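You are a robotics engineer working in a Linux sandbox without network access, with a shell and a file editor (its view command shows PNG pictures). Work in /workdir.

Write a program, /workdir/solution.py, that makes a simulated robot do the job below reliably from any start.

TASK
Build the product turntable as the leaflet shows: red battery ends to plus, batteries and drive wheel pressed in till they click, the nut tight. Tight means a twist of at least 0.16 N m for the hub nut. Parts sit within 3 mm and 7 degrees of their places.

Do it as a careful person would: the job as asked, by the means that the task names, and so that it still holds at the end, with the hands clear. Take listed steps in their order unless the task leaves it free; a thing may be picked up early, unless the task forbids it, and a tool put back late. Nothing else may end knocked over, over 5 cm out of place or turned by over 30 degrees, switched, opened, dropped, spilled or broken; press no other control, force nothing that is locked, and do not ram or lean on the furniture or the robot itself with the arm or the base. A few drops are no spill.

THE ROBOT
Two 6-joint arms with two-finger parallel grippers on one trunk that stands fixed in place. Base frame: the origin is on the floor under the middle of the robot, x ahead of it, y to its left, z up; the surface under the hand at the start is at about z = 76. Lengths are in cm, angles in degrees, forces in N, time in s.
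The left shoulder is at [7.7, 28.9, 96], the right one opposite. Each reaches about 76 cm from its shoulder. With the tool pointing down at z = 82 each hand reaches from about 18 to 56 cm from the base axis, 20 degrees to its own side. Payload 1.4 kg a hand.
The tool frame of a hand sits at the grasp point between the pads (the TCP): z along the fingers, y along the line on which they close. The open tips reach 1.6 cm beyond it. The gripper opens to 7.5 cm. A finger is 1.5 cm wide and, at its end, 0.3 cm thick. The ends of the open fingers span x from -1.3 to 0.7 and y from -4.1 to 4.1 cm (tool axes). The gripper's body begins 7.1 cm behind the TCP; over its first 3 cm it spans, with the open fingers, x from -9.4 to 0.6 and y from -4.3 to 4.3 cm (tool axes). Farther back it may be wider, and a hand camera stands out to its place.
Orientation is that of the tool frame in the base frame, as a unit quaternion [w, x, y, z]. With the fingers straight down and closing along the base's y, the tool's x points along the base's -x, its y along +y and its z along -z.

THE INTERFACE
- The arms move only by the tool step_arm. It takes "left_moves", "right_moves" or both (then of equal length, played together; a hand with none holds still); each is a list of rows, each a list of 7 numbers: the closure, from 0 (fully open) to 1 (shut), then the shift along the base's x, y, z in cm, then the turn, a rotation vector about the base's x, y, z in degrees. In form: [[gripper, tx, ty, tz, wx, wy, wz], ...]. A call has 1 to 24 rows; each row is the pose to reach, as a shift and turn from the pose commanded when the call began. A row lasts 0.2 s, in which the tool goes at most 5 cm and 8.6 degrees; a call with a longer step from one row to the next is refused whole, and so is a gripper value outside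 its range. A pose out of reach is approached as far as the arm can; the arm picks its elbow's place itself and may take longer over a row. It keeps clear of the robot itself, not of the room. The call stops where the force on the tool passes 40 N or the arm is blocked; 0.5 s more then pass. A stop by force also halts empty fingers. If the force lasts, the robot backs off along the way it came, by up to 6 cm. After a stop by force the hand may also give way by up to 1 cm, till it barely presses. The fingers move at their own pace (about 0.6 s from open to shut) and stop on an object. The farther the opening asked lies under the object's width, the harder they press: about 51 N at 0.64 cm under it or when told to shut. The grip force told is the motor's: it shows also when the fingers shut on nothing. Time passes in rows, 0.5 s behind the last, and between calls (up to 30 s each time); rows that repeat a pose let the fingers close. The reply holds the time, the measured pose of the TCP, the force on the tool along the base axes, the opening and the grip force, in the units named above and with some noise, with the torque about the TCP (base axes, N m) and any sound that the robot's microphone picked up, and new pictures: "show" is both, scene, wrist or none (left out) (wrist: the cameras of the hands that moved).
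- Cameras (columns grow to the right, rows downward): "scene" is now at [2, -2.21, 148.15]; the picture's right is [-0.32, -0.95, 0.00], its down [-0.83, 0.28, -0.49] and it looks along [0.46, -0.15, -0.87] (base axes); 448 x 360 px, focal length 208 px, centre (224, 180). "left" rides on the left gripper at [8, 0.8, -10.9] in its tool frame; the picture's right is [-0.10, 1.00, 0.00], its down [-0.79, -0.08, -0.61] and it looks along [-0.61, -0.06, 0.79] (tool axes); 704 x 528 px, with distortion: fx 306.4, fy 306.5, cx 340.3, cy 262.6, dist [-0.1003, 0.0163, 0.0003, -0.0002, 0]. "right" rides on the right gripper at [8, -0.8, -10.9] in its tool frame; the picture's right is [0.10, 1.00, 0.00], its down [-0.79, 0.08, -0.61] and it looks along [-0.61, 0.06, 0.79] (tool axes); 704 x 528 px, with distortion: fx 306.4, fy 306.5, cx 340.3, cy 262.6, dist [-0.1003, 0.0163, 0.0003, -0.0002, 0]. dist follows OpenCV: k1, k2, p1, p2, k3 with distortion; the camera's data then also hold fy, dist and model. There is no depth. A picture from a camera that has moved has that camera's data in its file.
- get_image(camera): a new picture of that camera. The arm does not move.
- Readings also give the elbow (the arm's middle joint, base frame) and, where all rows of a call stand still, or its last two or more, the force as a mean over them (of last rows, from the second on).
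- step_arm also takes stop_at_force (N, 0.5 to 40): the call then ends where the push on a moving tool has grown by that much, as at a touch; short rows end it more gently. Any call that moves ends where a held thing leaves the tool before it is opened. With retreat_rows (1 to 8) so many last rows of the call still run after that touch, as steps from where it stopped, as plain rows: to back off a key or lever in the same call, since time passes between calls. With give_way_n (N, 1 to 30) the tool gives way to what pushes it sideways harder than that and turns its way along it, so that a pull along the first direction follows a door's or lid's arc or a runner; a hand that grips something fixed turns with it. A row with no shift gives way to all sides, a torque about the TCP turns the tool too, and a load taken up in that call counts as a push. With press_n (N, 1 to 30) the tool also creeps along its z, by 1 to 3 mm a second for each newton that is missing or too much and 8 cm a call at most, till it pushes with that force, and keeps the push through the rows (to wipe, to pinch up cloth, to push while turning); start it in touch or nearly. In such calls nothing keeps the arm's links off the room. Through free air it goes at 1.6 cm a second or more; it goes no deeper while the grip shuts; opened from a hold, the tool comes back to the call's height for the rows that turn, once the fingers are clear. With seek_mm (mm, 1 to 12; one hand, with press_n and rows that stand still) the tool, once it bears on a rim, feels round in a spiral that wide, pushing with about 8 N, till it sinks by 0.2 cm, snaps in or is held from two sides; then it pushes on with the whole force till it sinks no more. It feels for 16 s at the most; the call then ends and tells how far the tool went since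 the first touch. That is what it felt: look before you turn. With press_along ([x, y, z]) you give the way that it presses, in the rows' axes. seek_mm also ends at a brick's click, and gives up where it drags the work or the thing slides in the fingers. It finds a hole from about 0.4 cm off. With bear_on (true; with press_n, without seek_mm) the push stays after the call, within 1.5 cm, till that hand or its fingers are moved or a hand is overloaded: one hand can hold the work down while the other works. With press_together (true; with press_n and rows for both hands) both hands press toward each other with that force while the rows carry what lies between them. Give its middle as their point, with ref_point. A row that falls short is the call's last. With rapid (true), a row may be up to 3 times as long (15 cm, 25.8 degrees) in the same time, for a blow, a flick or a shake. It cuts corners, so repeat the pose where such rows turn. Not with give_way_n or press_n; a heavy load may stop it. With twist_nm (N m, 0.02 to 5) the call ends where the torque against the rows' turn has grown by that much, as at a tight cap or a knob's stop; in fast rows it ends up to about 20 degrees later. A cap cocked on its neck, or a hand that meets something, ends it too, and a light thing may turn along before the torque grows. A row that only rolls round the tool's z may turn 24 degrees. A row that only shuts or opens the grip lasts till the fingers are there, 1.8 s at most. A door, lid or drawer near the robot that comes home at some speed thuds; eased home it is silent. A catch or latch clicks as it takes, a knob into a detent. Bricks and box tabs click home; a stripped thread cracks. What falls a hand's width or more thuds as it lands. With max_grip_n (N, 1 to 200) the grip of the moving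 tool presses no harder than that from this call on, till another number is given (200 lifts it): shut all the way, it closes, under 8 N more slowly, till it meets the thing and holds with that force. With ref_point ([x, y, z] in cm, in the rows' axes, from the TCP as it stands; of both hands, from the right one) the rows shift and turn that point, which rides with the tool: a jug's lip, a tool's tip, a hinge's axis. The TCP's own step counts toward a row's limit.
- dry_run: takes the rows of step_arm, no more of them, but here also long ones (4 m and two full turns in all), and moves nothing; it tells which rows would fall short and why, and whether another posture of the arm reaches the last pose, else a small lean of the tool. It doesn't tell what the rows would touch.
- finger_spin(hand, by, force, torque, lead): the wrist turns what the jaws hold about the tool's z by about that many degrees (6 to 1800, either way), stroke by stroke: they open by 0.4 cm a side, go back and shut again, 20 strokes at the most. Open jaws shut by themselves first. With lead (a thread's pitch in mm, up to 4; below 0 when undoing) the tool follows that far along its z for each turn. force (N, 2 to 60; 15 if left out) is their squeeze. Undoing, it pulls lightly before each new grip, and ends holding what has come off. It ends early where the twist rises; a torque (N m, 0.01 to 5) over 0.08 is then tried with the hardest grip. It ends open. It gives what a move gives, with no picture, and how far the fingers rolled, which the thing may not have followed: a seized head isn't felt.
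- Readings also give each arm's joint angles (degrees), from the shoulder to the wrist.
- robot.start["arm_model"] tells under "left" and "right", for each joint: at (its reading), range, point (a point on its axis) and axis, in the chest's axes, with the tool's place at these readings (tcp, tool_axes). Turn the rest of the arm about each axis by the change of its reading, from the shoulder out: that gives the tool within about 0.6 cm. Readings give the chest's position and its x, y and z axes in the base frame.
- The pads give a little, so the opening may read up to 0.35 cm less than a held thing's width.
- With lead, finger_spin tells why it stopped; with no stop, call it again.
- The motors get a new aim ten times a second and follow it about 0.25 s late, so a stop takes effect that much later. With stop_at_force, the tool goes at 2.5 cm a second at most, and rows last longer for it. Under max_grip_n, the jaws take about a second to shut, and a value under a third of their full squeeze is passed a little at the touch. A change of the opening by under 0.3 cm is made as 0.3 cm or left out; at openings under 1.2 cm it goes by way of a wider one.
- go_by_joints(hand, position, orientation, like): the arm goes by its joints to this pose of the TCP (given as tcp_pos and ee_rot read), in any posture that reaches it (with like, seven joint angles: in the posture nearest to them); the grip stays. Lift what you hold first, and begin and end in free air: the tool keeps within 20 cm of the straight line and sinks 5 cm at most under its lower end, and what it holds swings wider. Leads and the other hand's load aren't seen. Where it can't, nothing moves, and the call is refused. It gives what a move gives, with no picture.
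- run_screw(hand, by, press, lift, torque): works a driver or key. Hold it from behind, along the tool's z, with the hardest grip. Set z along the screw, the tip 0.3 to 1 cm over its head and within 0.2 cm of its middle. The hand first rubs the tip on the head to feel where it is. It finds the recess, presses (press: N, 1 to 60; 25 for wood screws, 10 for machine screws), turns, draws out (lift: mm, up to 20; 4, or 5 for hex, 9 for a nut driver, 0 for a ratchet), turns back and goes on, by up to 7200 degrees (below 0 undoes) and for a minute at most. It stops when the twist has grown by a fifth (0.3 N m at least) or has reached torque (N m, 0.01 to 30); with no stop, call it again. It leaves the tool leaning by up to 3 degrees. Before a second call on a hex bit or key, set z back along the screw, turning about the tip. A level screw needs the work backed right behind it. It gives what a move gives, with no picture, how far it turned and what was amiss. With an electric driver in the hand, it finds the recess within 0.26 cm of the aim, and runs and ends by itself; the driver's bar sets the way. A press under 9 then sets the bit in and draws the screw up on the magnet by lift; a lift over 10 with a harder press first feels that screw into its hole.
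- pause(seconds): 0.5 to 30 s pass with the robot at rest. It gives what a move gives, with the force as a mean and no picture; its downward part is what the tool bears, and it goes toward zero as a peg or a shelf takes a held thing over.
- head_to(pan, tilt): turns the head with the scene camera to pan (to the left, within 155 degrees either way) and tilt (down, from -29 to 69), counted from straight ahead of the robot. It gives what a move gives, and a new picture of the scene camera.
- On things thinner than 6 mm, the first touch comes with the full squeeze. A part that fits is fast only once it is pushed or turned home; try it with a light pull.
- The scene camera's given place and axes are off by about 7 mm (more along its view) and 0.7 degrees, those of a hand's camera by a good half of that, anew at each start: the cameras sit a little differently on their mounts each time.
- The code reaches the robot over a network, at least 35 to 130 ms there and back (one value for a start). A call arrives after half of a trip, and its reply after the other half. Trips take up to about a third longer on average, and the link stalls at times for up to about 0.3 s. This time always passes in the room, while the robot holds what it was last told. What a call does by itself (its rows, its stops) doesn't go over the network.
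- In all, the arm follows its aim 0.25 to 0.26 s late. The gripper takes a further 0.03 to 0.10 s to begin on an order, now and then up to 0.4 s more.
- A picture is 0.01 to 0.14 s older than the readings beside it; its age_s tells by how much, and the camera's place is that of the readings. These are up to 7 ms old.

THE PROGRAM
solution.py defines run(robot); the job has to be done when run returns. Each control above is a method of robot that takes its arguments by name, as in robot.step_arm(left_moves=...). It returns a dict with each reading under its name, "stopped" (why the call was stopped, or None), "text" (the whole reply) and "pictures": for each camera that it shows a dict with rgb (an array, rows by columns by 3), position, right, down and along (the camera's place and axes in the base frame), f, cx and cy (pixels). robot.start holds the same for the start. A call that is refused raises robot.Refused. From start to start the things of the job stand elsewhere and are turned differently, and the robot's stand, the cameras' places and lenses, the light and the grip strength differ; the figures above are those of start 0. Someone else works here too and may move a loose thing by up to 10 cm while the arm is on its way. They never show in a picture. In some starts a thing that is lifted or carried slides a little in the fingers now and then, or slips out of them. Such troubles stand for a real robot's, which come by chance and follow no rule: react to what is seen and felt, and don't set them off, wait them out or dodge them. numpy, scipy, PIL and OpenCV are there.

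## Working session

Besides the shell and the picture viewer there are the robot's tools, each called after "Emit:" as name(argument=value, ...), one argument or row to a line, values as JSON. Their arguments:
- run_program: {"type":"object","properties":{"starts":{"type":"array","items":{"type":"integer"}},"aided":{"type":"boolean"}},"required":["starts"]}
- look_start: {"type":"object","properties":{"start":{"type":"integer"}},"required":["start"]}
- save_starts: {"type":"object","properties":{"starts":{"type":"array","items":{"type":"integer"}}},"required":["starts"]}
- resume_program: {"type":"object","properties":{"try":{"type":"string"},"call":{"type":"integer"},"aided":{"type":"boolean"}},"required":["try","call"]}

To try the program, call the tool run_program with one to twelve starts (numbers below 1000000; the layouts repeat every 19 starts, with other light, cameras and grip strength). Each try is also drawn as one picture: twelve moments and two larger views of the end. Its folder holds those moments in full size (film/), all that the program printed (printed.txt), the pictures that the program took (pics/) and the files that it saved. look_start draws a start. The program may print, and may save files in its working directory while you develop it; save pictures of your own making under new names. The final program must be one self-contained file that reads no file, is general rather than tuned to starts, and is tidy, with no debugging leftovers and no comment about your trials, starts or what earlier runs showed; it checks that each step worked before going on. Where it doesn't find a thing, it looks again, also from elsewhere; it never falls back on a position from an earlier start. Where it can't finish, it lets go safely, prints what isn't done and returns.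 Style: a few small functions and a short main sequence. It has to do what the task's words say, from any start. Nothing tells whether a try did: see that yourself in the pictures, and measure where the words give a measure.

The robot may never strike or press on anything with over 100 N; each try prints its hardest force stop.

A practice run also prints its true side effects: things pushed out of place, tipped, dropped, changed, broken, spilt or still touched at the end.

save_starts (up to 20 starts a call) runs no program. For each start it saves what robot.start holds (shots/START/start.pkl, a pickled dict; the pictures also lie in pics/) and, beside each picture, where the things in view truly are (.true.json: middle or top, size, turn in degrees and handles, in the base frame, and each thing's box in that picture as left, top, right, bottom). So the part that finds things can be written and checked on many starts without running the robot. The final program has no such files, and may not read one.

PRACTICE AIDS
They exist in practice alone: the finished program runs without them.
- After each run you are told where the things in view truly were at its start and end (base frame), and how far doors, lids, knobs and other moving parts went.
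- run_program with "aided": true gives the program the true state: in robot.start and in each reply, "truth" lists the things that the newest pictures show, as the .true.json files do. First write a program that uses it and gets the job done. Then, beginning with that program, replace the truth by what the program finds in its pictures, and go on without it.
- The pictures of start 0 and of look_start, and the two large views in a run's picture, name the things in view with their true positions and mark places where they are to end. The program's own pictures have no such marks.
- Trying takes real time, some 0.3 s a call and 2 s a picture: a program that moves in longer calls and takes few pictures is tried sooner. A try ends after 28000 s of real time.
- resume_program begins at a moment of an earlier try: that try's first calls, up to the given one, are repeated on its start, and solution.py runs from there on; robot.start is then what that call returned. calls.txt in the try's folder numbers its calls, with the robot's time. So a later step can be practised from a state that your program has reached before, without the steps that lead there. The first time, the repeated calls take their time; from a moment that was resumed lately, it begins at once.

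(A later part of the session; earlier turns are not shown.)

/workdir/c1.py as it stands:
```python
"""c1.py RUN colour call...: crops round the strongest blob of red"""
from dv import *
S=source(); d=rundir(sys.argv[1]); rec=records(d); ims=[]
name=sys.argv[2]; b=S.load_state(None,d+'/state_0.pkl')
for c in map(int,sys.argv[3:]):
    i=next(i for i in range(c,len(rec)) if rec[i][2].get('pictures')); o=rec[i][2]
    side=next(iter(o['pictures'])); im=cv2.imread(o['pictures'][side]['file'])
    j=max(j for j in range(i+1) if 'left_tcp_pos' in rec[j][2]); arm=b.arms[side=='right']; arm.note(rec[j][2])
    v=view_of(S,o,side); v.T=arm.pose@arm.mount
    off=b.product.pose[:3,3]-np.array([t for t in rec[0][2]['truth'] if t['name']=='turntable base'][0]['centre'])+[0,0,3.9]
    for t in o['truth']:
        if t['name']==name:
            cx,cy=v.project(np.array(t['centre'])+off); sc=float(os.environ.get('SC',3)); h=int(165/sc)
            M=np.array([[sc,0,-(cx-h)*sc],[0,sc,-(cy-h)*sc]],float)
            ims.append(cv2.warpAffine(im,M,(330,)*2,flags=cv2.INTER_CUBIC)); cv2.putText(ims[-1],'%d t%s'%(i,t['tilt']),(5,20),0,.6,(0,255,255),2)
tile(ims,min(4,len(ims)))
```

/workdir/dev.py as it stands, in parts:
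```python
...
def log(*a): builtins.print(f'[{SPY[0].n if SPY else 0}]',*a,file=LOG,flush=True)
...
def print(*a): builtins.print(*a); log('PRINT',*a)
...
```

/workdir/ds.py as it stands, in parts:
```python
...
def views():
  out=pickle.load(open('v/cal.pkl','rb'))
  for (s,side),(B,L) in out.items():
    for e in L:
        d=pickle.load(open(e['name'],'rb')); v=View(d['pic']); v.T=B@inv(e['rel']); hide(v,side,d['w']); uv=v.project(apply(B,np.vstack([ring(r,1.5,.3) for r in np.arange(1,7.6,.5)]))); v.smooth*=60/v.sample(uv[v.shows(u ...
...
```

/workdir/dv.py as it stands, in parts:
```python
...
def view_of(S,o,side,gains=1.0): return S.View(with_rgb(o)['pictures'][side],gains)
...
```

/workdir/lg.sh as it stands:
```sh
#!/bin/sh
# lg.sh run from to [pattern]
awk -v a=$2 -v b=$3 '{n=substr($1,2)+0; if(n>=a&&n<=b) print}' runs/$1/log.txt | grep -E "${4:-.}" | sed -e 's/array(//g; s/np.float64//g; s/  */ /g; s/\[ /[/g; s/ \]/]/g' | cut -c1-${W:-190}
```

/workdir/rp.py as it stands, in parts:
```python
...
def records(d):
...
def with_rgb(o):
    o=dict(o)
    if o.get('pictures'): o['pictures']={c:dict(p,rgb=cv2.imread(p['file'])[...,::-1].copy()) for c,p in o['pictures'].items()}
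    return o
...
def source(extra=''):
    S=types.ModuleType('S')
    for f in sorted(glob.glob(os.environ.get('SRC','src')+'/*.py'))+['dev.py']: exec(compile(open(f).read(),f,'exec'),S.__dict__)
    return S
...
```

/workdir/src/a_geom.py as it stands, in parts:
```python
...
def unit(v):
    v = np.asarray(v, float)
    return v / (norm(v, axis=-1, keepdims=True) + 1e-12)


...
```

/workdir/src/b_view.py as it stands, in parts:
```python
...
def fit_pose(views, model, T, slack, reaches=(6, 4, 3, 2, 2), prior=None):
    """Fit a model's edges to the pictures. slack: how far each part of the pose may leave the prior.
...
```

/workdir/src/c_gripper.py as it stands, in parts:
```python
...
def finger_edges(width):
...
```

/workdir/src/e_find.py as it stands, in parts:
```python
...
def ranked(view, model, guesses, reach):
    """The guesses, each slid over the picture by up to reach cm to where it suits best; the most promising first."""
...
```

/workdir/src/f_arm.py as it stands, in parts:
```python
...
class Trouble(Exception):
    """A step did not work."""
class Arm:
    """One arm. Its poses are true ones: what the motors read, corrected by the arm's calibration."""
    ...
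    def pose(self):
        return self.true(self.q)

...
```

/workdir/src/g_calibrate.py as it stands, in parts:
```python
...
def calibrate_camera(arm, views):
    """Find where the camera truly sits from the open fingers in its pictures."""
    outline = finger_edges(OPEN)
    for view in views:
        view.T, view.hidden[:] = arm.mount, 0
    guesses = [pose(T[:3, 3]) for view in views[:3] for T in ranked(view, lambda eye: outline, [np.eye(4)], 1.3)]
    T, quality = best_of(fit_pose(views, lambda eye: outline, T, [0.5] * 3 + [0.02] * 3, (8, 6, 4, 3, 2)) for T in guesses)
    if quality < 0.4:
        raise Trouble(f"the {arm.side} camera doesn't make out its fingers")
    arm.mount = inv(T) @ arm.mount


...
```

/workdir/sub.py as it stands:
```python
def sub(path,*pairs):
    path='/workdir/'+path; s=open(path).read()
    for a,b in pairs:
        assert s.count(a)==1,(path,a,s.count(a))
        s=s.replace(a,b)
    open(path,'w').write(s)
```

View /workdir/v/a.png

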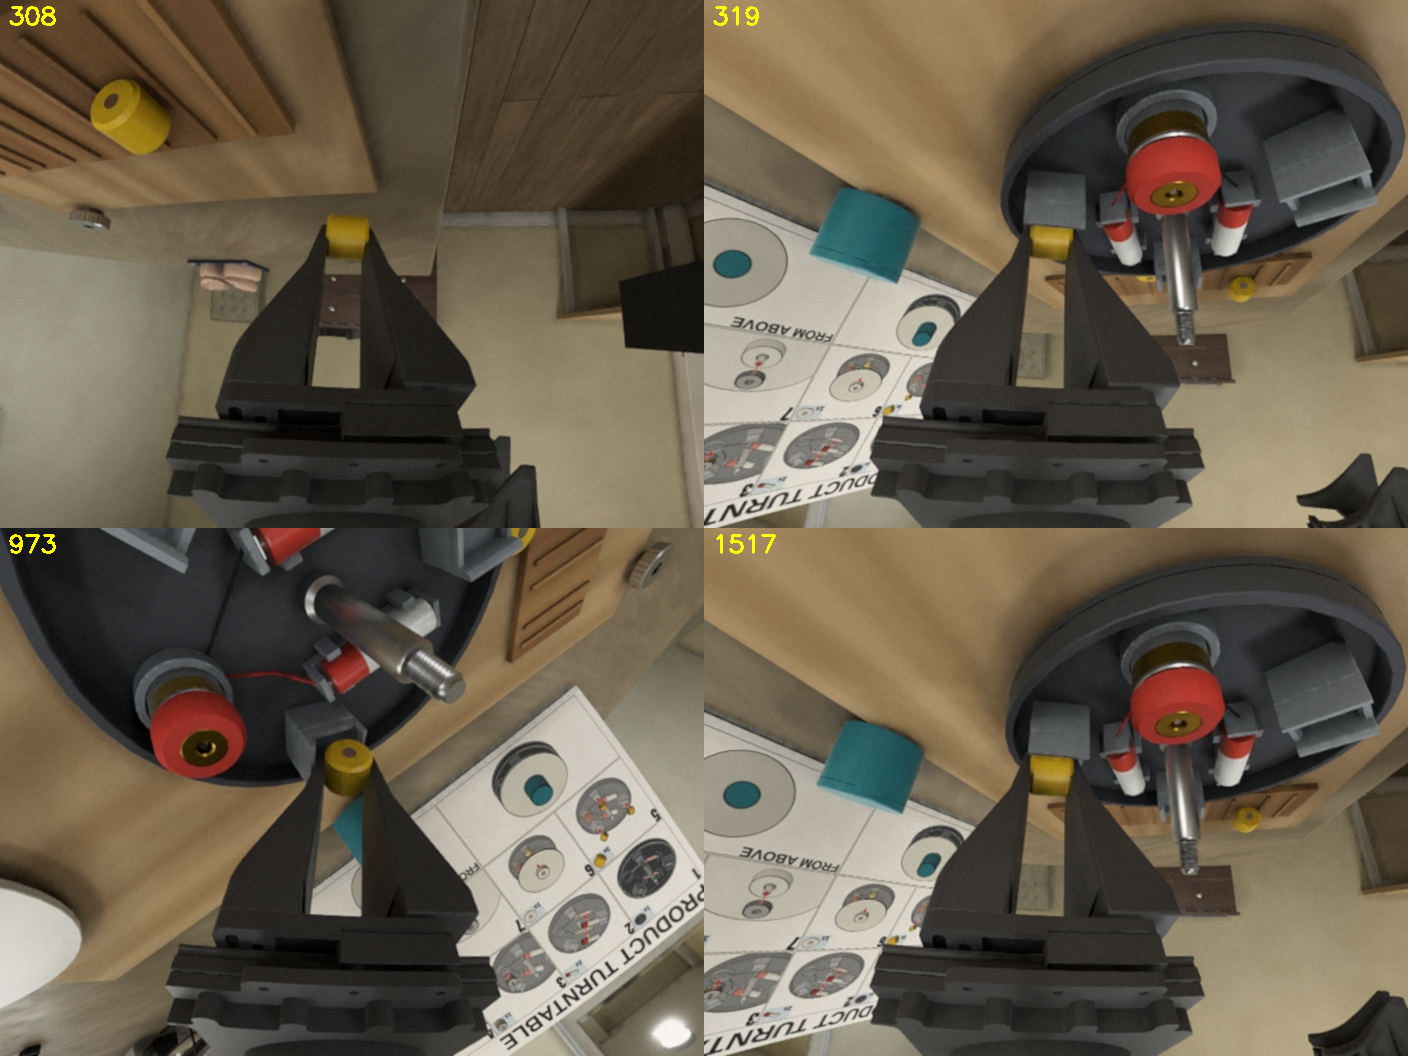

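```bash
cd /workdir && cat mkhov.py hov.py h6.py rp.py; grep -n "\.side\b" src/*.py | grep -v "self.side\|arm.side" ; ls v/*.pkl | head -30; df -h . | tail -1
```

```text
"""replay a run with its own solution.py and keep every look of a hand that holds a part"""
from rp import *
import copy
d=rundir(sys.argv[1]); S=module(d+'/solution.py'); R=Robot(d); out=[]
S.log=lambda *a:None; S.Arm.look=S._look
_l=S.Arm.look; LAST={}
def look(self):
    v=_l(self); LAST['i']=R.i; LAST['v']=v; return v
S.Arm.look=look
names={id(k.shape):i for i,k in enumerate(S.PARTS)}
def snap(h,what,**more):
    i=LAST['i']; o=R.rec[i][2]; a=h.arm
    out.append(dict(what=what,run=d,i=i,pic=o['pictures'][a.side],gains=a.gains,camT=LAST['v'].T.copy(),tool=a.pose,mount=a.mount,width=a.width,kind=names[id(h.shape)],side=a.side,
      grip=h.grip.T,hold=h.hold,part=h.part.pose,base=h.bench.product.pose,fitted=[(names[id(s)],T) for s,T in h.bench.product.fitted],truth=o.get('truth'),end=h.carry.end,to_seat=h.carry.to_seat,**more))
def wrap(name):
    f=getattr(S.Hand,name)
    def g(h,*a,**k):
        before=(h.hold,h.part.pose); r=f(h,*a,**k); snap(h,name,before=before,arg=k); return r
    setattr(S.Hand,name,g)
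for n in('see_part','look_down','take'): wrap(n)
S.print=lambda *a:None
try: S.run(R)
except End: pass
pickle.dump(out,open('v/hov_'+os.path.basename(d)+'.pkl','wb')); print(d,len(out),R.i)
from dv import *
S=source(); norm=S.norm; inv=S.inv; Z=S.Z
def load(pat='v/hov_*.pkl'): return [e for f in sorted(glob.glob(pat)) for e in pickle.load(open(f,'rb'))]
def true_rel(e):
    k=S.PARTS[e['kind']]; B=[t for t in e['truth'] if t['name']=='turntable base']; P=[t for t in e['truth'] if t['name']==k.name]
    if not B or not P: return None
    R=S.rot(Z*B[0]['yaw']); est=(inv(e['base'])@e['part'])[:3,3]
    c=[R.T@(np.array(t['centre'])-B[0]['centre'])+Z*3.9-Z*(0.6 if k is S.MOTORS else 0) for t in P]
    return min(c,key=lambda p:norm(p-est))
def view_for(e,gripper=True):
    v=S.View(dict(e['pic'],rgb=cv2.imread(e['pic']['file'])[...,::-1].copy()),e['gains']); v.T=e['camT'].copy()
    return v
"""track the hold's tilt through each recorded episode with the current source; show jumps"""
from hov import *
import collections,types
G=collections.defaultdict(list); prev=None; h=None
for e in load(sys.argv[1]):
    k=S.PARTS[e['kind']]
    if e['what']=='see_part': continue
    if len(sys.argv)>2 and k.name[:3] not in sys.argv[2:]: continue
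    T=e['tool']@(e['before'][0] if e['before'][0] is not None else S.pose(e['hold'][:3,3],e['grip'][:3,:3].T))
    hold0=inv(e['tool'])@T; v=view_for(e); closing=hold0[1,:3]
    jump=S.gap(hold0,e['hold'])[3:]@closing
    if abs(jump)<4: continue
    model=k.shape.among(S.solids_at(inv(hold0),S.finger_solids(e['width']))).edges
    slack=np.r_[0.1-0.05*abs(closing),0.5+1.5*abs(closing)]; out=[]
    for tilt in (0,-8,8,-18,18):
        start=T@S.turned(closing*tilt); f=[]
        for guess in [start]+S.ranked(v,model,[start],1):
            U,q=S.fit_pose([v],model,guess,slack,(4,3,2,2)); f.append((q-.08*(guess is not start),S.gap(T,U)[3:]@closing))
        out.append('%.2f@%.0f'%max(f))
    t=[t['tilt'] for t in e['truth'] if t['name']==k.name and norm(np.array(t['centre'])-e['part'][:3,3])<3.5]
    print(e['run'][-2:],e['i'],k.name,e['what'],'jump %.0f'%jump,*out,'| tilt before %.0f after %.0f true'%(S.angle(T[:3,2],Z),S.angle(e['part'][:3,2],Z)),t)
"""Replay of a recorded run: from rp import *; S,robot=load('runs/010_start0')"""
import os,pickle,glob,sys,cv2,numpy as np,types
os.environ['REPLAY']='1'
class Refused(Exception): pass
class End(BaseException): pass
def records(d):
    out=[]
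    with open(d+'/calls.pkl','rb') as f:
        while True:
            try: out.append(pickle.load(f))
            except EOFError: break
    files={c:sorted(glob.glob(f'{d}/pics/*_{c}.png'),key=lambda p:int(os.path.basename(p).split('_')[0])) for c in('scene','left','right')}
    for k,a,o in out[::-1]:
        for c,p in (o.get('pictures') or {}).items(): p['file']=files[c].pop() if files[c] else None
    return out
def with_rgb(o):
    o=dict(o)
    if o.get('pictures'): o['pictures']={c:dict(p,rgb=cv2.imread(p['file'])[...,::-1].copy()) for c,p in o['pictures'].items()}
    return o
class Robot:
    Refused=Refused
    def __init__(s,d,stop=10**9): s.rec=records(d); s.start=with_rgb(s.rec[0][2]); s.i=0; s.stop=stop; s.warned=False
    def __getattr__(s,k):
        def f(**a):
            s.i+=1
            if s.i>=len(s.rec) or s.i>s.stop: raise End()
            n,b,o=s.rec[s.i]
            if n!=k: print('replay: call',s.i,'was',n,'now',k); raise End()
            if not s.warned and any(key.endswith('moves') and (np.shape(a[key])!=np.shape(b.get(key)) or abs(np.array(a[key])-b[key]).max()>.05) for key in a):
                print('replay: diverges at',s.i); s.warned=True
            if 'refused' in o: raise Refused(o['refused'])
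            return with_rgb(o)
        return f
def module(path='solution.py'):
    S=types.ModuleType('S'); exec(compile(open(path).read(),path,'exec'),S.__dict__); return S
def source(extra=''):
    S=types.ModuleType('S')
    for f in sorted(glob.glob(os.environ.get('SRC','src')+'/*.py'))+['dev.py']: exec(compile(open(f).read(),f,'exec'),S.__dict__)
    return S
def rundir(x):
    return sorted(glob.glob(f'runs/{x}*'))[0] if not os.path.isdir(str(x)) else x
src/i_plan.py:66:    log('plan', kind.name, 'to', to, bench.arms[arm].side, 'grip', grip, 'take %.1f end %.1f total %.1f direct %.1f' % (taking.costs[way], ends[to][0].costs[way], costs.min(), costs[0].min()), ends[to][0].poses[way][:3, 3], ends[to][0].poses[way][:3, 2])
v/base.pkl
v/cal.pkl
v/ds30.pkl
v/e0.pkl
v/finger.pkl
v/fr.pkl
v/hov_032_start40.pkl
v/hov_032_start41.pkl
v/hov_032_start42.pkl
v/hov_032_start44.pkl
v/hov_032_start48.pkl
v/hov_032_start49.pkl
v/hov_032_start50.pkl
v/hov_032_start56.pkl
v/hov_034_start62.pkl
v/hov_034_start64.pkl
v/hov_034_start66.pkl
v/joints.pkl
v/mosaics.pkl
v/sv_011_start0.pkl
v/sv_011_start3.pkl
/dev/vda        252G  5.3G   76G   7% /
```

```bash
cd /workdir && sed -i 's/R=Robot(d); out/R=Robot(d,int(sys.argv[2]) if len(sys.argv)>2 else 10**9); out/' mkhov.py && (export OMP_NUM_THREADS=1 OPENBLAS_NUM_THREADS=1; nohup sh -c 'python3 mkhov.py 036_start80 670; python3 mkhov.py 036_start86; python3 mkhov.py 036_start77 300; python3 mkhov.py 036_start94; python3 mkhov.py 036_start79; python3 mkhov.py 036_start87; python3 mkhov.py 036_start93' > v/mk.log 2>&1 &) ; 
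cat > cal1.py <<'EOF'
"""finger calibration, offline over recorded runs"""
from dv import *
import time
S=source(); inv=S.inv
for d in sorted(glob.glob('runs/03[2468]_*')):
    rec=records(d); out=[]
    class R: start=with_rgb(rec[0][2])
    for side in('left','right'):
        arm=S.Arm(R,side); nominal=arm.mount.copy(); ray=S.unit(S.Z*1.6-nominal[:3,3])
        vs=[view_of(S,o,side) for k,a,o in rec[:32] if k=='get_image' and a['camera']==side][:6]
        if len(vs)<3: continue
        t=time.time()
        try: S.calibrate_camera(arm,vs)
        except S.Trouble as e: print(e)
        T=nominal@inv(arm.mount)
        for v in vs: v.T=arm.mount
        E=S.finger_edges(S.OPEN); U,q=S.fit_pose(vs,lambda e:E,np.eye(4),[.5]*3+[.02]*3,(2,2))
        out.append(f'{side[0]} {T[:3,3]} range {T[:3,3]@ray:.2f} q {q:.2f} t {time.time()-t:.1f}')
    print(d[5:],*out,sep=' | ',flush=True)
EOF
python3 - <<'EOF'
from sub import sub
sub('src/g_calibrate.py',
("""    guesses = [pose(T[:3, 3]) for view in views[:3] for T in ranked(view, lambda eye: outline, [np.eye(4)], 1.3)]
""","""    distances = [pose(unit(arm.mount[:3, 3]) * nearer) for nearer in (-1.2, -0.8, -0.4, 0, 0.4, 0.8, 1.2)]
    guesses = [pose(T[:3, 3]) for view in views[:3] for T in ranked(view, lambda eye: outline, distances, 1.3)[:2]]
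"""),
("quality < 0.4:\n        raise Trouble(f\"the {arm.side} camera doesn't make","quality < 0.55:\n        raise Trouble(f\"the {arm.side} camera doesn't make"))
EOF
python3 cal1.py
```

```text
032_start40 | l [-0.71  0.11  0.6 ] range 0.88 q 0.89 t 0.5 | r [ 0.59 -0.07 -0.54] range -0.78 q 0.85 t 0.5
032_start41 | l [ 0.81  0.1  -0.93] range -1.22 q 0.89 t 0.5 | r [0.04 0.23 0.29] range 0.24 q 0.95 t 0.5
032_start42 | l [-0.19  0.22 -0.1 ] range 0.00 q 0.92 t 0.5 | r [ 0.19 -0.4  -0.45] range -0.50 q 0.91 t 0.5
032_start44 | l [-0.74  0.04  0.54] range 0.85 q 0.94 t 0.5 | r [-0.14 -0.14  0.08] range 0.14 q 0.95 t 0.5
032_start48 | l [ 0.49  0.07 -0.57] range -0.74 q 0.91 t 0.5 | r [ 0.09 -0.1  -0.04] range -0.08 q 0.91 t 0.5
032_start49 | l [-0.13  0.42 -0.13] range -0.07 q 0.86 t 0.5 | r [-0.11  0.22  0.14] range 0.19 q 0.85 t 0.5
032_start50 | l [-0.98 -0.21  0.87] range 1.27 q 0.87 t 0.5 | r [ 0.26 -0.4   0.05] range -0.12 q 0.86 t 0.5
032_start56 | l [-0.27 -0.32 -0.35] range -0.13 q 0.87 t 0.5 | r [ 0.25 -0.   -0.75] range -0.77 q 0.93 t 0.5
034_start58
034_start59 | l [-0.57 -0.03  0.59] range 0.81 q 0.94 t 0.5 | r [ 0.99 -0.47 -0.51] range -1.00 q 0.88 t 0.5
034_start62 | l [-0.72 -0.01 -0.05] range 0.34 q 0.90 t 0.5 | r [-0.22 -0.06 -0.28] range -0.12 q 0.87 t 0.5
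034_start64 | l [-0.34  0.29 -0.69] range -0.41 q 0.81 t 0.5 | r [ 0.18 -0.18 -0.88] range -0.85 q 0.91 t 0.5
034_start65 | l [-0.14 -0.16  0.16] range 0.22 q 0.91 t 0.5 | r [0.04 0.37 0.4 ] range 0.33 q 0.89 t 0.5
034_start66 | l [0.1  0.13 0.01] range -0.05 q 0.80 t 0.5 | r [ 0.58 -0.17 -0.43] range -0.69 q 0.83 t 0.5
034_start70 | l [ 0.08  0.15 -0.41] range -0.39 q 0.92 t 0.5 | r [-0.3   0.14  0.11] range 0.26 q 0.88 t 0.5
034_start71 | l [-0.09 -0.28  0.33] range 0.35 q 0.85 t 0.5 | r [ 0.12  0.21 -0.35] range -0.35 q 0.91 t 0.5
036_start76 | l [ 0.18 -0.13 -0.45] range -0.47 q 0.80 t 0.5 | r [-0.05 -0.02 -0.11] range -0.07 q 0.94 t 0.5
036_start77 | l [ 0.88  0.09 -1.17] range -1.46 q 0.87 t 0.5 | r [-0.76  0.23  0.18] range 0.57 q 0.81 t 0.5
036_start79 | l [ 0.17 -0.28 -0.55] range -0.54 q 0.76 t 0.5 | r [ 0.1  -0.21  0.03] range -0.04 q 0.94 t 0.5
036_start80 | l [ 0.33 -0.32 -0.29] range -0.40 q 0.92 t 0.5 | r [ 0.38  0.33 -0.64] range -0.73 q 0.92 t 0.5
036_start82 | l [ 0.32 -0.05 -0.69] range -0.75 q 0.93 t 0.5 | r [-0.14  0.    0.21] range 0.25 q 0.95 t 0.5
036_start86 | l [ 0.7   0.23 -0.54] range -0.84 q 0.92 t 0.5 | r [ 0.03 -0.49 -0.27] range -0.27 q 0.90 t 0.4
036_start87 | l [ 0.42 -0.11 -0.69] range -0.80 q 0.86 t 0.5 | r [-0.2  -0.05  0.13] range 0.22 q 0.86 t 0.5
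036_start88 | l [-0.16 -0.12 -0.5 ] range -0.33 q 0.90 t 0.5 | r [ 0.37 -0.07 -0.01] range -0.21 q 0.87 t 0.5
036_start91 | l [ 0.42 -0.48 -0.7 ] range -0.79 q 0.74 t 0.5 | r [-0.14 -0.65  0.33] range 0.31 q 0.89 t 0.5
036_start92 | l [ 0.16 -0.32  0.07] range -0.01 q 0.86 t 0.5 | r [ 0.28  0.04 -0.06] range -0.20 q 0.70 t 0.5
036_start93 | l [0.19 0.06 0.13] range 0.01 q 0.87 t 0.5 | r [0.37 0.04 0.34] range 0.08 q 0.89 t 0.5
036_start94 | l [ 0.02  0.19 -0.  ] range -0.02 q 0.95 t 0.5 | r [-0.69  0.56  0.27] range 0.63 q 0.90 t 0.5
```

```bash
cd /workdir && python3 - <<'EOF'
from sub import sub
sub('src/g_calibrate.py',("(-1.2, -0.8, -0.4, 0, 0.4, 0.8, 1.2)]","np.linspace(-1.8, 1.8, 9)]"))
EOF
W=200 ./lg.sh 036_start77 140 275 'plan|peck|press|PRINT|>>|width|at part|fused'
```

```text
[144] at part [-0.12 -0.04 -0. 0.22 -0.03 0.29] [0.7 -1.4 1.1]
[145] width 1.28 1.4
[159] peck 0 battery aim [0. -0.01] at [-0.17 0.06 0.73] chance 0.56 err [0.01 0. 0.02] ray [0.42 -0.09 -0.9] [([-1.48, 2.84, 2.9]), 11)]
[160] press 8 [-0.4 -0.1 9.2] [0.06 0.06 0.05] [-0.29 0.14 0.33 -0.22 -0.65 -0.21] 
[161] press 12 [-0.5 -1.7 12.3] [0.11 0.03 0.05] [-0.32 0.17 0.36 -0.22 -0.65 -0.21] 
[162] press 16 [-1.9 -0.4 15.2] [0.12 -0.03 0.09] [-0.32 0.15 0.4 -0.22 -0.64 -0.12] 
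[163] press 20 [0.2 -0.4 19.] [0.03 0.02 0.06] [-0.36 0.19 0.45 -0.41 -0.76 0.04] 
[164] press 24 [-0.5 0.1 21.7] [-0.05 0.03 0.09] [-0.4 0.22 0.52 -0.41 -0.76 0.04] 
[165] press 28 [-1.3 -0.4 25.2] [-0.05 -0.01 0.05] [-0.39 0.21 0.67 -0.35 -0.85 0.13] 
[181] peck 1 battery aim [-0.01 -0.01] at [0.05 -0.1 0.32] chance 0.96 err [-0.06 0.02 0.18] ray [0.43 -0.09 -0.9] [([-1.33, 2.67, 2.7]), 15)]
[182] press 8 [-1. 2. 11.8] [-0.2 0.11 0.08] [-0.09 0.11 -0.28 -0.23 -0.08 -0.32] 
[183] press 12 [-1.1 -0.2 16.4] [0.04 -0.03 0.02] [-0.2 0.18 0.06 -0.44 -0.37 -0.13] 
[184] press 16 [0.1 0.6 18.3] [0.04 0. 0.06] [-0.23 0.23 0.09 -0.37 -0.47 -0.21] 
[185] press 20 [-0.9 -0.1 21.7] [0.05 0. 0.05] [-0.24 0.23 0.17 -0.53 -0.44 -0.13] 
[186] press 24 [0.1 0.8 25.3] [0.07 0.01 0.06] [-0.21 0.32 0.21 -0.52 -0.44 -0.13] 
[187] press 28 [-0.9 -0.1 28.7] [0.02 -0.02 0.04] [-0.14 0.38 0.32 -0.59 -0.35 -0.14] 
[202] peck 2 battery aim [0.1 -0.01] at [-0.09 -0.06 0.26] chance 0.98 err [-0.01 0.03 0.19] ray [0.44 -0.08 -0.89] [([-1.65, 2.7 , 2.7]), 16)]
[203] press 8 [-1.4 1.6 12.2] [-0.27 0.05 0.05] [-0.02 0.05 -0.2 -0.25 0.09 -0.25] 
[204] press 12 [-0.5 0.4 14.4] [-0.11 0.01 0.03] [-0.05 0.15 -0.09 -0.53 -0.02 -0.8] 
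[205] press 16 [-0.6 3.1 19.6] [-0.23 0.11 0.05] [-0.06 0.19 -0.05 -0.71 -0.17 -0.77] 
[206] press 20 [-1.4 -0.6 23.5] [-0.08 0.03 0.04] [-0.05 0.25 0.01 -0.72 -0.17 -0.86] 
[207] press 24 [-1.9 -0.2 24.7] [-0.09 -0.03 0.11] [0.1 0.39 0.12 -0.93 0.1 -0.88] 
[208] press 28 [-1.5 1.1 27.8] [-0.03 0.01 0.06] [0.27 0.56 0.31 -1.29 0.54 -0.9] 
[223] peck 3 battery aim [0.07 -0.] at [0.11 -0.07 0.36] chance 0.98 err [-0.03 0.02 0.18] ray [0.45 -0.08 -0.89] [([-1.65, 2.7 , 2.7]), 14)]
[224] press 8 [-1.2 -0.5 16.4] [-0.25 0.11 0.02] [-0.09 0.14 -0.25 -0.34 0.01 -0.11] 
[225] press 12 [0. 0.7 17.8] [-0.36 0.21 0.01] [-0.05 0.21 -0.2 -0.59 0.12 -0.17] 
[226] press 16 [-1.7 0.7 21.3] [-0.29 0.16 0.04] [-0.01 0.32 -0.16 -0.86 0.21 -0.38] 
[227] press 20 [-0.9 0.5 24.3] [-0.28 0.12 0.12] [0.38 0.62 -0.06 -1.36 0.84 -0.29] 
[228] press 24 [-1.3 1.6 25.4] [-0.28 0.14 0.05] [0.55 0.8 0.06 -1.66 1.19 -0.36] 
[229] press 28 [-0.1 2.3 29.3] [-0.35 0.16 0.09] [0.52 0.87 0.09 -1.84 1.21 -0.42] 
[242] peck 4 battery aim [0.07 0.] at [0.51 -0.44 0.64] chance 0.18 err [-0.05 0.03 0.25] ray [0.45 -0.08 -0.89] [([-1.34, 2.26, 2.8]), 12)]
[254] peck 5 battery aim [0.04 0.02] at [0.86 -0.65 0.67] chance 0.02 err [-0.08 0.02 0.34] ray [0.45 -0.08 -0.89] [([-0.98, 2.03, 2.8]), 10)]
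[264] peck 6 battery aim [0.01 0.06] at [0.88 -0.67 0.7] chance 0.00 err [-0.1 0.02 0.37] ray [0.46 -0.08 -0.89] [([-0.98, 2.03, 2.8]), 11)]
[272] >> step_arm stopped in row 1 (right hand): the force on the tool passed its limit at 40 N (the readings are from after the stop); the commanded pose is now the measured one stopped in row 1 (rig
[272] PRINT Trying again: the right arm was stopped: stopped in row 1 (right hand): the force on the tool passed its limit at 40 N (the readings are from after the stop); the commanded pose is now the
```

```bash
cd /workdir && W=260 ./lg.sh 036_start77 128 159 ; W=400 ./lg.sh 036_start77 262 280; SC=4 python3 c1.py 036_start77 battery 141 147 153 159 181 202 223 242
```

```text
[130] base 0.9 [0.06 -0.02 -0.01 -0.01 -0.09 -0.1]
[133] inspect battery [([41.25, 4.53, 77.95]), [0.32, -0.95, -0.02]), 0.91)]
[135] inspect battery [([41.4 , 4.21, 78.]), [0.3 , -0.95, 0.04]), 0.94)]
[135] fused [41.36 4.35 77.88] [0.32 -0.95 0.] 0.82 [([41.7, 5.0, 78.3], -70.0, 0)]
[135] plan battery to 0 right grip 60 take 3.1 end 6.9 total 10.0 direct 10.0 [27.24 -10.14 78.75] [0.24 0.97 0.01]
[139] see_part 0.8 [-0.07 0.32 0.42] 0.2
[140] settled 1 [0.02 -0.11 0.05]
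[141] see_part 0.82 [-0.11 0.11 0.21] 1.0
[143] settled 2 [-0.01 -0.1 -0.22]
[144] settled 0 [-0. -0.13 -0.02]
[144] at part [-0.12 -0.04 -0. 0.22 -0.03 0.29] [0.7 -1.4 1.1]
[145] width 1.28 1.4
[147] hold 0.67 [-0.02 0.04 0.01 0.24 0.76 -0.] [0.02 0.04 1.52]
[150] hold 0.66 [-0.02 0. -0.03 0.11 -0.32 -0.] [0.05 0.05 1.5]
[150] base 0.9 [-0.09 0.05 0.23 0.15 -0.17 0.29]
[153] hold 0.82 [-0.04 0.01 -0. 0.04 -0.69 -0.] [0.04 0.06 1.49]
[153] base 0.88 [-0.12 -0.01 0.01 0.08 -0.03 -0.33]
[153] miss [-0.28 0.14 -0.15] [0.07 0.01 0.4] [([-1.57, 2.82, 3.8]), 10)]
[154] settled 1 [-0.04 0.01 0.05]
[155] sink 1.25 [-0.06 0.03 1.35] [0.2 0.7 1.7]
[156] sink 0.75 [-0.16 -0.19 0.88] [-1.4 1.7 2.8]
[157] sink 0.25 [-0.11 -0.16 0.84] [-1.4 1.7 5.6]
[158] sink -0.25 [-0.13 -0.1 0.63] [-0.9 0.3 7.5]
[159] hold 0.75 [-0.01 -0. 0.04 0.01 1.86 -0.] [-0.02 0.06 1.5]
[159] base 0.86 [0.09 0.03 -0.07 -0.07 -0.22 0.1]
[159] peck 0 battery aim [0. -0.01] at [-0.17 0.06 0.73] chance 0.56 err [0.01 0. 0.02] ray [0.42 -0.09 -0.9] [([-1.48, 2.84, 2.9]), 11)]
[262] sink 0.0 [0.56 0.51 0.55] [-0.9 -3.1 8.4]
[263] sink -0.5 [0.82 0.64 0.52] [-4.7 -6.2 14.9]
[264] hold 0.64 [-0.02 0.01 -0.03 0.08 0.79 -0.] [-0.44 0.1 1.14]
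[264] base 0.64 [-0. 0.12 -0.14 0.36 -0. 0.14]
[264] peck 6 battery aim [0.01 0.06] at [0.88 -0.67 0.7] chance 0.00 err [-0.1 0.02 0.37] ray [0.46 -0.08 -0.89] [([-0.98, 2.03, 2.8]), 11)]
[267] hold 0.66 [-0.01 -0.03 -0.04 -0.02 0.01 -0.] [-0.44 0.08 1.14]
[267] base 0.7 [-0.02 -0.18 0.13 -0.29 -0.09 -0.14]
[267] miss [0.11 0.09 -0.06] [0.46 0.43 0.12] [([-1.69, 2.89, 3.5]), 9)]
[268] settled 1 [-0.04 0.01 0.01]
[269] sink 1.0 [0.07 -0.06 0.89] [-1.4 -0.7 3.6]
[270] sink 0.5 [0.41 0.46 0.66] [0.1 1.3 3.3]
[271] sink 0.0 [0.43 0.57 0.58] [-1.4 -1.6 7.9]
[272] >> step_arm stopped in row 1 (right hand): the force on the tool passed its limit at 40 N (the readings are from after the stop); the commanded pose is now the measured one stopped in row 1 (right hand): the force on the tool passed its limit at 40 N (the readings are from after the stop); the commanded pose is now the measured one
[272] PRINT Trying again: the right arm was stopped: stopped in row 1 (right hand): the force on the tool passed its limit at 40 N (the readings are from after the stop); the commanded pose is now the measured one.
[275] sink 1.0 [-0.14 -0.07 1.73] [-0.4 -0.1 5.]
[276] sink 0.5 [-0.21 0.07 1.65] [-3.8 -4.1 6.4]
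```

View /workdir/v/a.png

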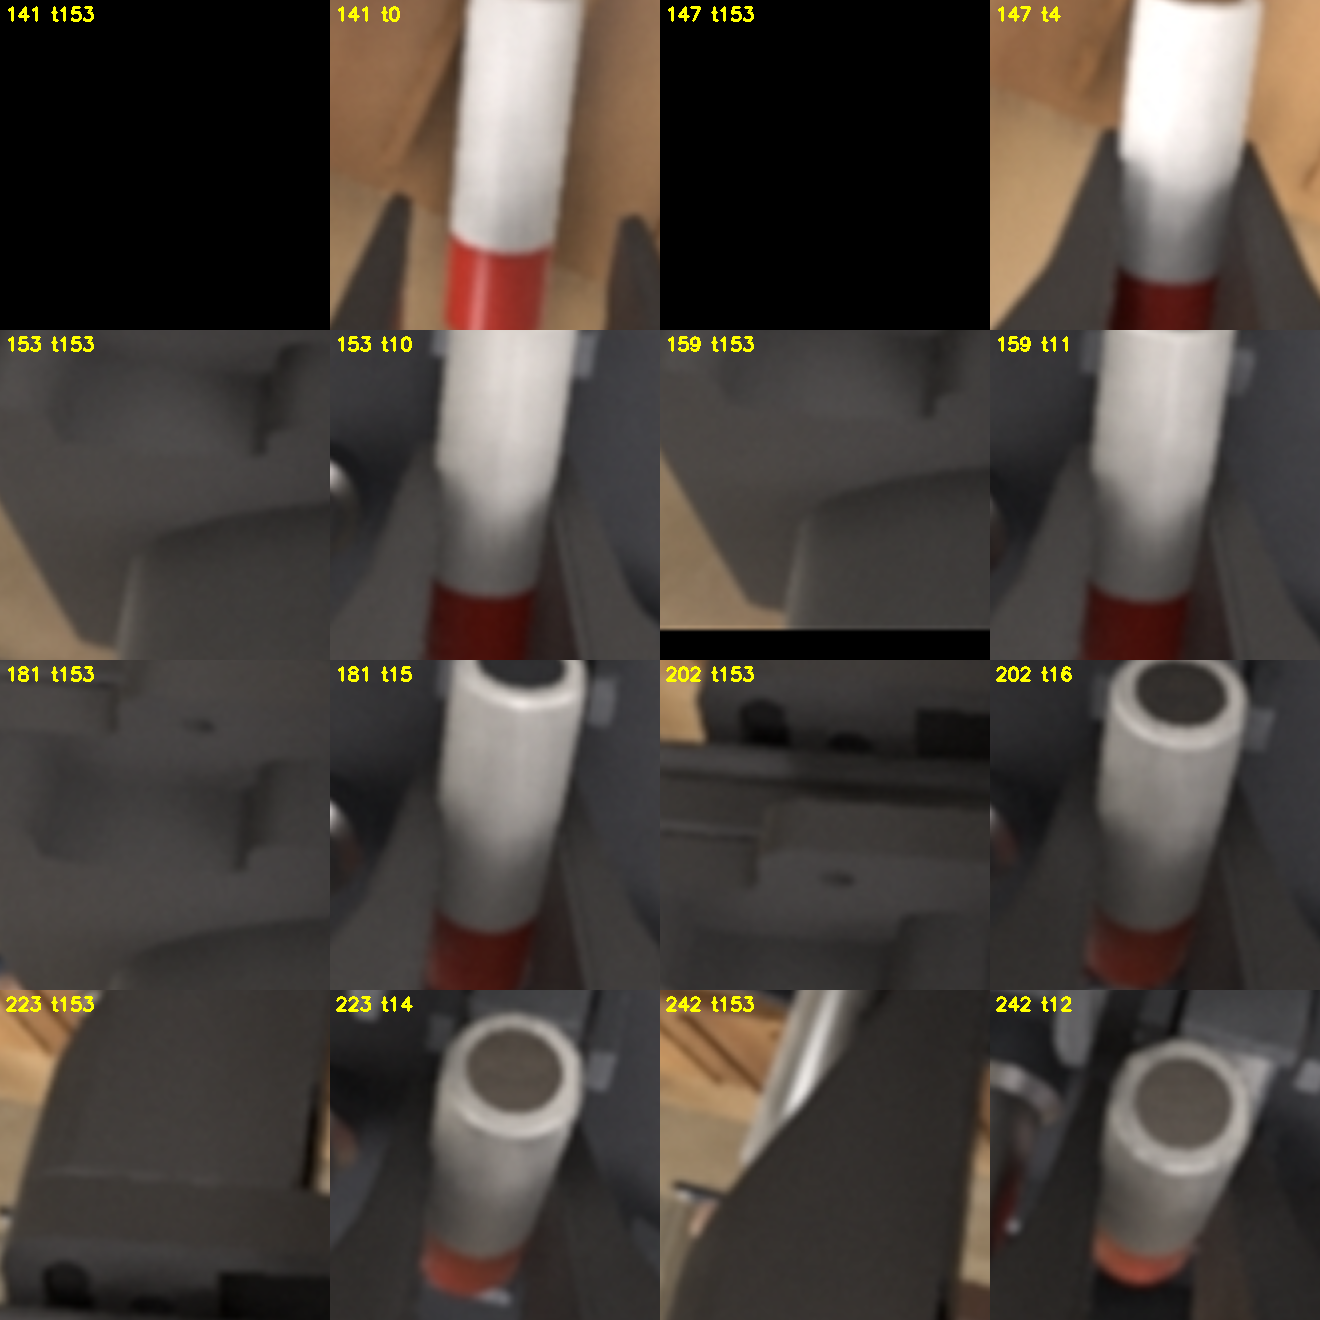

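```bash
cd /workdir && cat > pr.py <<'EOF'
import glob,re,sys
for d in sorted(glob.glob(f'runs/{sys.argv[1]}*')):
    out=[]; 
    for l in open(d+'/log.txt'):
        m=re.match(r'\[(\d+)\] peck (\d+) (battery|drive wheel) .* at (\[.*?\]) chance (\S+)',l)
        if m: out.append([m[3][0]+m[2],'z%.2f'%float(m[4].strip('[]').split()[2]),'p'+m[5][1:],'-'])
        m=re.match(r'\[(\d+)\] press (\d+) \[(.*?)\]',l)
        if m: out[-1][3]='F%s(%.0f)'%(m[2],float(m[3].split()[2]))+('!' if 'snap' in l else ' FAIL')
    print(d[5:],*(' '.join(o) for o in out),sep=' | ')
EOF
python3 pr.py '03[46]'; cat v/mk.log
```

```text
034_start58
034_start59 | b0 z0.59 p.74 - | b1 z0.53 p.85 F8(10)! | b0 z0.54 p.82 F8(12)! | d0 z-0.04 p.84 F12(14)!
034_start62 | b0 z0.16 p.84 F8(11)! | b0 z0.35 p.84 F8(10)! | d0 z0.14 p.84 F12(17)!
034_start64 | b0 z0.45 p.84 F8(10)! | b0 z0.65 p.67 - | b1 z0.56 p.83 F8(11)! | d0 z0.05 p.84 F16(19)!
034_start65 | b0 z0.52 p.81 F8(9)! | b0 z0.36 p.85 F8(9)! | d0 z1.11 p.00 - | d1 z0.26 p.90 F16(18)!
034_start66 | b0 z0.48 p.84 F8(10)! | b0 z0.67 p.64 - | b1 z0.63 p.75 F8(9)! | d0 z0.15 p.81 F12(15)!
034_start70 | b0 z0.95 p.01 - | b1 z0.92 p.00 - | b0 z-0.04 p.11 - | b0 z0.21 p.85 F8(10)! | d0 z0.05 p.81 F16(17)!
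034_start71 | b0 z0.34 p.86 F8(9)! | b0 z0.12 p.40 - | d0 z0.03 p.82 F12(16)!
036_start76 | b0 z0.33 p.96 F8(10)! | b0 z0.97 p.04 - | b1 z0.21 p.00 - | d0 z0.10 p.95 F16(20)!
036_start77 | b0 z0.73 p.56 F28(25) FAIL | b1 z0.32 p.96 F28(29) FAIL | b2 z0.26 p.98 F28(28) FAIL | b3 z0.36 p.98 F28(29) FAIL | b4 z0.64 p.18 - | b5 z0.67 p.02 - | b6 z0.70 p.00 - | b0 z0.39 p.93 F28(28) FAIL | b1 z0.26 p.85 F28(28) FAIL | b2 z0.23 p.80 F28(29) FAIL | b3 z0.26 p.79 F28(34) FAIL | b4 z0.52 p.27 - | b5 z0.59 p.02 - | b6 z0.65 p.00 - | b7 z0.66 p.00 - | b8 z0.69 p.00 - | b9 z0.71 p.00 -
036_start79 | b0 z0.06 p.00 - | b0 z0.47 p.96 F8(10)! | d0 z0.01 p.95 F12(13)!
036_start80 | b0 z0.28 p.97 F8(10)! | b0 z0.57 p.89 F8(11)! | d0 z-0.07 p.96 F12(14)!
036_start82 | b0 z0.32 p.96 F8(10)! | b0 z0.16 p.97 F8(11)! | d0 z0.12 p.93 F12(16)!
036_start86 | b0 z0.59 p.88 F12(13)! | b0 z0.41 p.96 F8(12)! | d0 z0.05 p.95 F12(15)!
036_start87 | b0 z0.49 p.95 F8(9)! | b0 z0.52 p.93 F8(8)! | d0 z0.16 p.94 F12(15)!
036_start88 | b0 z0.08 p.99 - | b0 z0.29 p.98 F8(11)! | d0 z0.10 p.95 F16(19)!
036_start91 | b0 z0.39 p.95 F8(10)! | b0 z0.15 p.99 - | d0 z0.08 p.98 F12(15)!
036_start92 | b0 z0.62 p.87 F8(10)! | b0 z-0.01 p.98 - | d0 z0.10 p.96 F12(14)!
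036_start93 | b0 z0.43 p.95 F8(8)! | b0 z1.14 p.01 - | b1 z1.10 p.00 - | b2 z0.67 p.96 F16(16)! | d0 z0.03 p.96 F16(17)!
036_start94 | b0 z0.19 p.98 F8(11)! | b0 z0.14 p.98 - | d0 z-0.08 p.98 F16(19)!
```

```bash
cd /workdir && W=200 ./lg.sh 036_start77 275 520 'plan|peck|PRINT|width|at part|fused|press 8|press 28|hold|miss' | head -70; grep calibrated runs/036_start77/log.txt
```

```text
[287] fused [40.84 5.95 77.68] [0.3 -0.95 -0.] 0.69 [([41.0, 6.4, 78.3], -71.0, 0)]
[287] plan battery to 0 right grip 60 take 6.5 end 8.3 total 14.8 direct 14.8 [27.15 -10.08 78.81] [0.25 0.97 0.01]
[296] at part [-0.04 0.09 -0.09 -0.14 0.02 0.19] [-1.2 -1.5 0.2]
[297] width 1.28 1.4
[299] hold 0.63 [-0.01 0.03 -0.07 0.15 -0.1 -0.] [0. 0.03 1.64]
[302] hold 0.68 [-0.05 0.01 -0.02 0.07 -0.69 -0.] [0.02 0.05 1.59]
[305] hold 0.76 [-0.04 -0. -0.01 0. -0.26 -0.] [0.02 0.05 1.59]
[305] miss [0.02 0.07 0.03] [-0.14 0.18 -0.02] [([-1.16, 2.81, 3.9]), 4)]
[311] hold 0.68 [-0.06 0.02 0.08 0.12 9.32 -0.04] [-0.07 0.07 1.55]
[311] peck 0 battery aim [0.01 -0.01] at [-0.13 -0.06 0.39] chance 0.93 err [0.03 0.01 0.06] ray [0.4 -0.09 -0.91] [([-1.43, 2.65, 2.7]), 13)]
[312] press 8 [0.3 1.4 12.6] [-0.01 0.06 0.05] [-0.24 0.18 -0. -0.21 -0.47 -0.06] 
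[317] press 28 [-0.9 1.6 28.4] [-0.05 -0.03 -0.01] [-0.33 0.25 0.44 -0.33 -0.69 0.11] 
[321] hold 0.67 [-0.11 0. -0.01 0.04 -2.66 0.] [-0.07 0.08 1.47]
[321] miss [-0.53 0.04 -0.32] [0.16 2.83 1.63] [([-1.99, 2.78, 4.1]), 10)]
[325] hold 0.67 [-0.07 -0. -0.03 0.05 -1.38 -0.] [-0.09 0.08 1.48]
[325] miss [-0.06 -0.06 -0.04] [0. 1.34 -0.4] [([-1.52, 2.59, 4.4]), 10)]
[334] hold 0.65 [-0.09 -0. 0.04 0.01 8.67 -0.06] [-0.16 0.08 1.45]
[334] peck 1 battery aim [-0.01 0.] at [0.13 -0.08 0.26] chance 0.85 err [-0.07 0.03 0.22] ray [0.41 -0.09 -0.91] [([-1.33, 2.65, 2.6]), 15)]
[335] press 8 [1. 1.9 12.1] [0.01 0.03 0.01] [-0.08 0.13 -0. -0.07 -0.08 -0.16] 
[340] press 28 [-1.1 1. 27.7] [0. -0.05 0.03] [-0.15 0.27 0.25 -0.19 -0.3 0.02] 
[344] hold 0.63 [-0.46 -0.06 -0.34 -0. 0.92 -0.] [0.12 0.03 1.01]
[344] miss [-0.32 0.02 -0.17] [0.28 -1.2 0.16] [([-1.79, 2.83, 4.2]), 12)]
[354] hold 0.63 [-0.13 0.02 0.04 0.12 8.75 -0.07] [-0.26 0.09 1.36]
[354] peck 2 battery aim [0.01 0.] at [0.15 -0.08 0.23] chance 0.80 err [-0.14 0.04 0.32] ray [0.42 -0.09 -0.9] [([-1.45, 2.72, 2.7]), 16)]
[355] press 8 [-1.5 -0.1 13.] [0.06 -0.01 0.03] [-0.19 0.15 -0.02 -0.44 -0.21 -0.21] 
[360] press 28 [-0.3 2.3 29.1] [-0.01 0.01 0.07] [0.21 0.57 0.44 -1.1 0.44 -0.33] 
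[364] hold 0.69 [-0.41 -0.06 -0.4 -0.04 3.1 0.] [-0. 0.03 0.93]
[364] miss [-0.15 0.1 -0.15] [0.18 -3.56 -0.18] [([-1.79, 2.83, 4.1]), 13)]
[367] hold 0.64 [-0.38 -0.05 -0.46 -0.03 0.04 -0.] [0.01 0.03 0.91]
[367] miss [-0.08 0.03 0.09] [-0.01 0.08 0.03] [([-1.77, 2.74, 4.3]), 12)]
[374] hold 0.48 [-0.11 0.02 0.03 0.03 10.39 -0.07] [-0.4 0.09 1.3]
[374] peck 3 battery aim [0.04 -0.] at [0.04 -0.03 0.26] chance 0.79 err [-0.14 0.04 0.32] ray [0.43 -0.09 -0.9] [([-1.74, 2.64, 2.6]), 17)]
[375] press 8 [0. 2.5 13.9] [-0.36 0.16 0.04] [-0.07 0.12 -0.26 -0.36 0. -0.27] 
[380] press 28 [-2.7 -0.3 34.1] [-0.32 0.18 0.06] [0.55 0.78 0.12 -1.74 1.29 -0.65] 
[384] hold 0.55 [-0.3 -0.06 -0.52 -0.14 2.57 -0.] [-0.09 0.04 0.83]
[384] miss [-0.2 0.12 -0.2] [0.2 -3.07 -0.08] [([-2.08, 2.75, 4.]), 13)]
[387] hold 0.59 [-0.02 0.01 -0.07 -0.08 -0.98 -0.] [-0.39 0.09 1.26]
[387] miss [-0.12 0.09 -0.11] [0.09 0.63 -0.19] [([-1.99, 2.78, 4.1]), 12)]
[396] hold 0.56 [-0.05 -0.01 0.02 -0.08 3.3 0.] [-0.48 0.08 1.28]
[396] peck 4 battery aim [0.04 -0.] at [0.84 -0.57 0.52] chance 0.27 err [-0.29 0.05 0.58] ray [0.43 -0.09 -0.9] [([-1.08, 2.09, 2.7]), 11)]
[399] hold 0.62 [-0.01 0.01 -0.05 -0.01 0.24 -0.] [-0.45 0.09 1.25]
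[399] miss [-0.09 0.13 -0.26] [0.22 -0.63 -0.31] [([-1.65, 2.66, 3.4]), 12)]
[405] hold 0.51 [-0.07 -0.02 -0.02 -0.02 5.18 -0.03] [-0.49 0.08 1.22]
[405] peck 5 battery aim [0.36 -0.07] at [0.88 -0.42 0.59] chance 0.02 err [-0.35 0.03 0.68] ray [0.44 -0.09 -0.9] [([-1.13, 2.29, 2.8]), 13)]
[408] hold 0.6 [-0.01 0.02 -0.05 0.04 -0.23 -0.] [-0.49 0.1 1.22]
[408] miss [-0.18 0.17 -0.34] [0.32 -0.48 -0.23] [([-1.94, 3. , 3.3]), 13)]
[416] hold 0.58 [-0.02 -0.01 -0.03 0.04 0.56 -0.] [-0.51 0.09 1.23]
[416] peck 6 battery aim [0.25 0.08] at [0.91 -0.36 0.65] chance 0.00 err [-0.32 0.02 0.62] ray [0.44 -0.09 -0.9] [([-1.06, 2.41, 2.7]), 11)]
[419] hold 0.57 [-0.01 -0. -0.04 -0.01 -0.2 -0.] [-0.5 0.09 1.22]
[419] miss [0.16 -0.05 -0.19] [-0.06 0.33 -0.13] [([-1.67, 2.76, 3.4]), 13)]
[428] hold 0.56 [-0.02 0. -0.04 0.05 0.55 -0.] [-0.51 0.1 1.22]
[428] peck 7 battery aim [0.13 0.12] at [0.91 -0.3 0.66] chance 0.00 err [-0.29 0.02 0.6] ray [0.44 -0.09 -0.9] [([-1.06, 2.41, 2.7]), 12)]
[431] hold 0.6 [-0.01 -0.01 -0.05 -0.04 -0.13 -0.] [-0.5 0.09 1.21]
[431] miss [-0.04 0.05 -0.19] [0.11 0.15 -0.09] [([-1.92, 2.9 , 3.4]), 13)]
[437] hold 0.5 [-0.02 -0.01 -0.02 -0. 1.2 0.] [-0.52 0.09 1.22]
[437] peck 8 battery aim [0.12 0.13] at [0.92 -0.53 0.69] chance 0.00 err [-0.27 0.02 0.58] ray [0.44 -0.09 -0.9] [([-1.01, 2.21, 2.8]), 11)]
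[440] hold 0.59 [-0.01 0. -0.05 0.01 -0. -0.] [-0.51 0.09 1.21]
[440] miss [-0.05 0.03 0.04] [-0.03 -0.01 0.04] [([-1.89, 2.81, 3.6]), 13)]
[445] hold 0.55 [-0.02 -0. -0.03 0.02 0.58 -0.] [-0.53 0.09 1.21]
[445] peck 9 battery aim [0.14 0.11] at [0.93 -0.45 0.71] chance 0.00 err [-0.24 0.03 0.53] ray [0.44 -0.09 -0.89] [([-1.01, 2.21, 2.8]), 11)]
[448] hold 0.68 [-0. -0.01 -0.05 0.01 -0.38 -0.] [-0.51 0.09 1.21]
[448] PRINT Trying again: the battery is held askew.
[462] fused [40.46 7.3 77.71] [0.12 -0.99 -0.03] 0.84 [([40.6, 7.9, 78.3], -81.0, 9)]
[462] plan battery to 26 left grip 54 take 5.6 end 0.1 total 15.9 direct 33.3 [40.04 -0.97 77.5] [0.87 0.5 0.]
[468] at part [0.04 0.04 -0.06 0.09 0.08 0.06] [-1.9 3.2 -0.7]
[469] width 0.0 1.4
[469] PRINT Trying again: the battery isn't held as it should be.
[482] fused False False 0 []
[492] fused [43.45 22.46 76.17] [-0.46 0.89 0.01] 0.85 [([43.4, 23.0, 76.7], 118.0, 153)]
[492] plan battery to 0 left grip 23 take 1.8 end 3.0 total 4.8 direct 4.8 [26.97 -9.86 78.8] [0.28 0.96 0.01]
[15] calibrated right [-0.   -0.47  0.85  2.11  0.13 -0.32 -0.    0.    0.09] [0.16 0.1  0.11 0.3  0.43 0.1 ]
[28] calibrated left [ 1.3   0.46  0.64 -2.27  0.88 -1.05 -0.05  0.04 -0.03] [0.06 0.62 0.63 0.06 0.29 0.19]
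```

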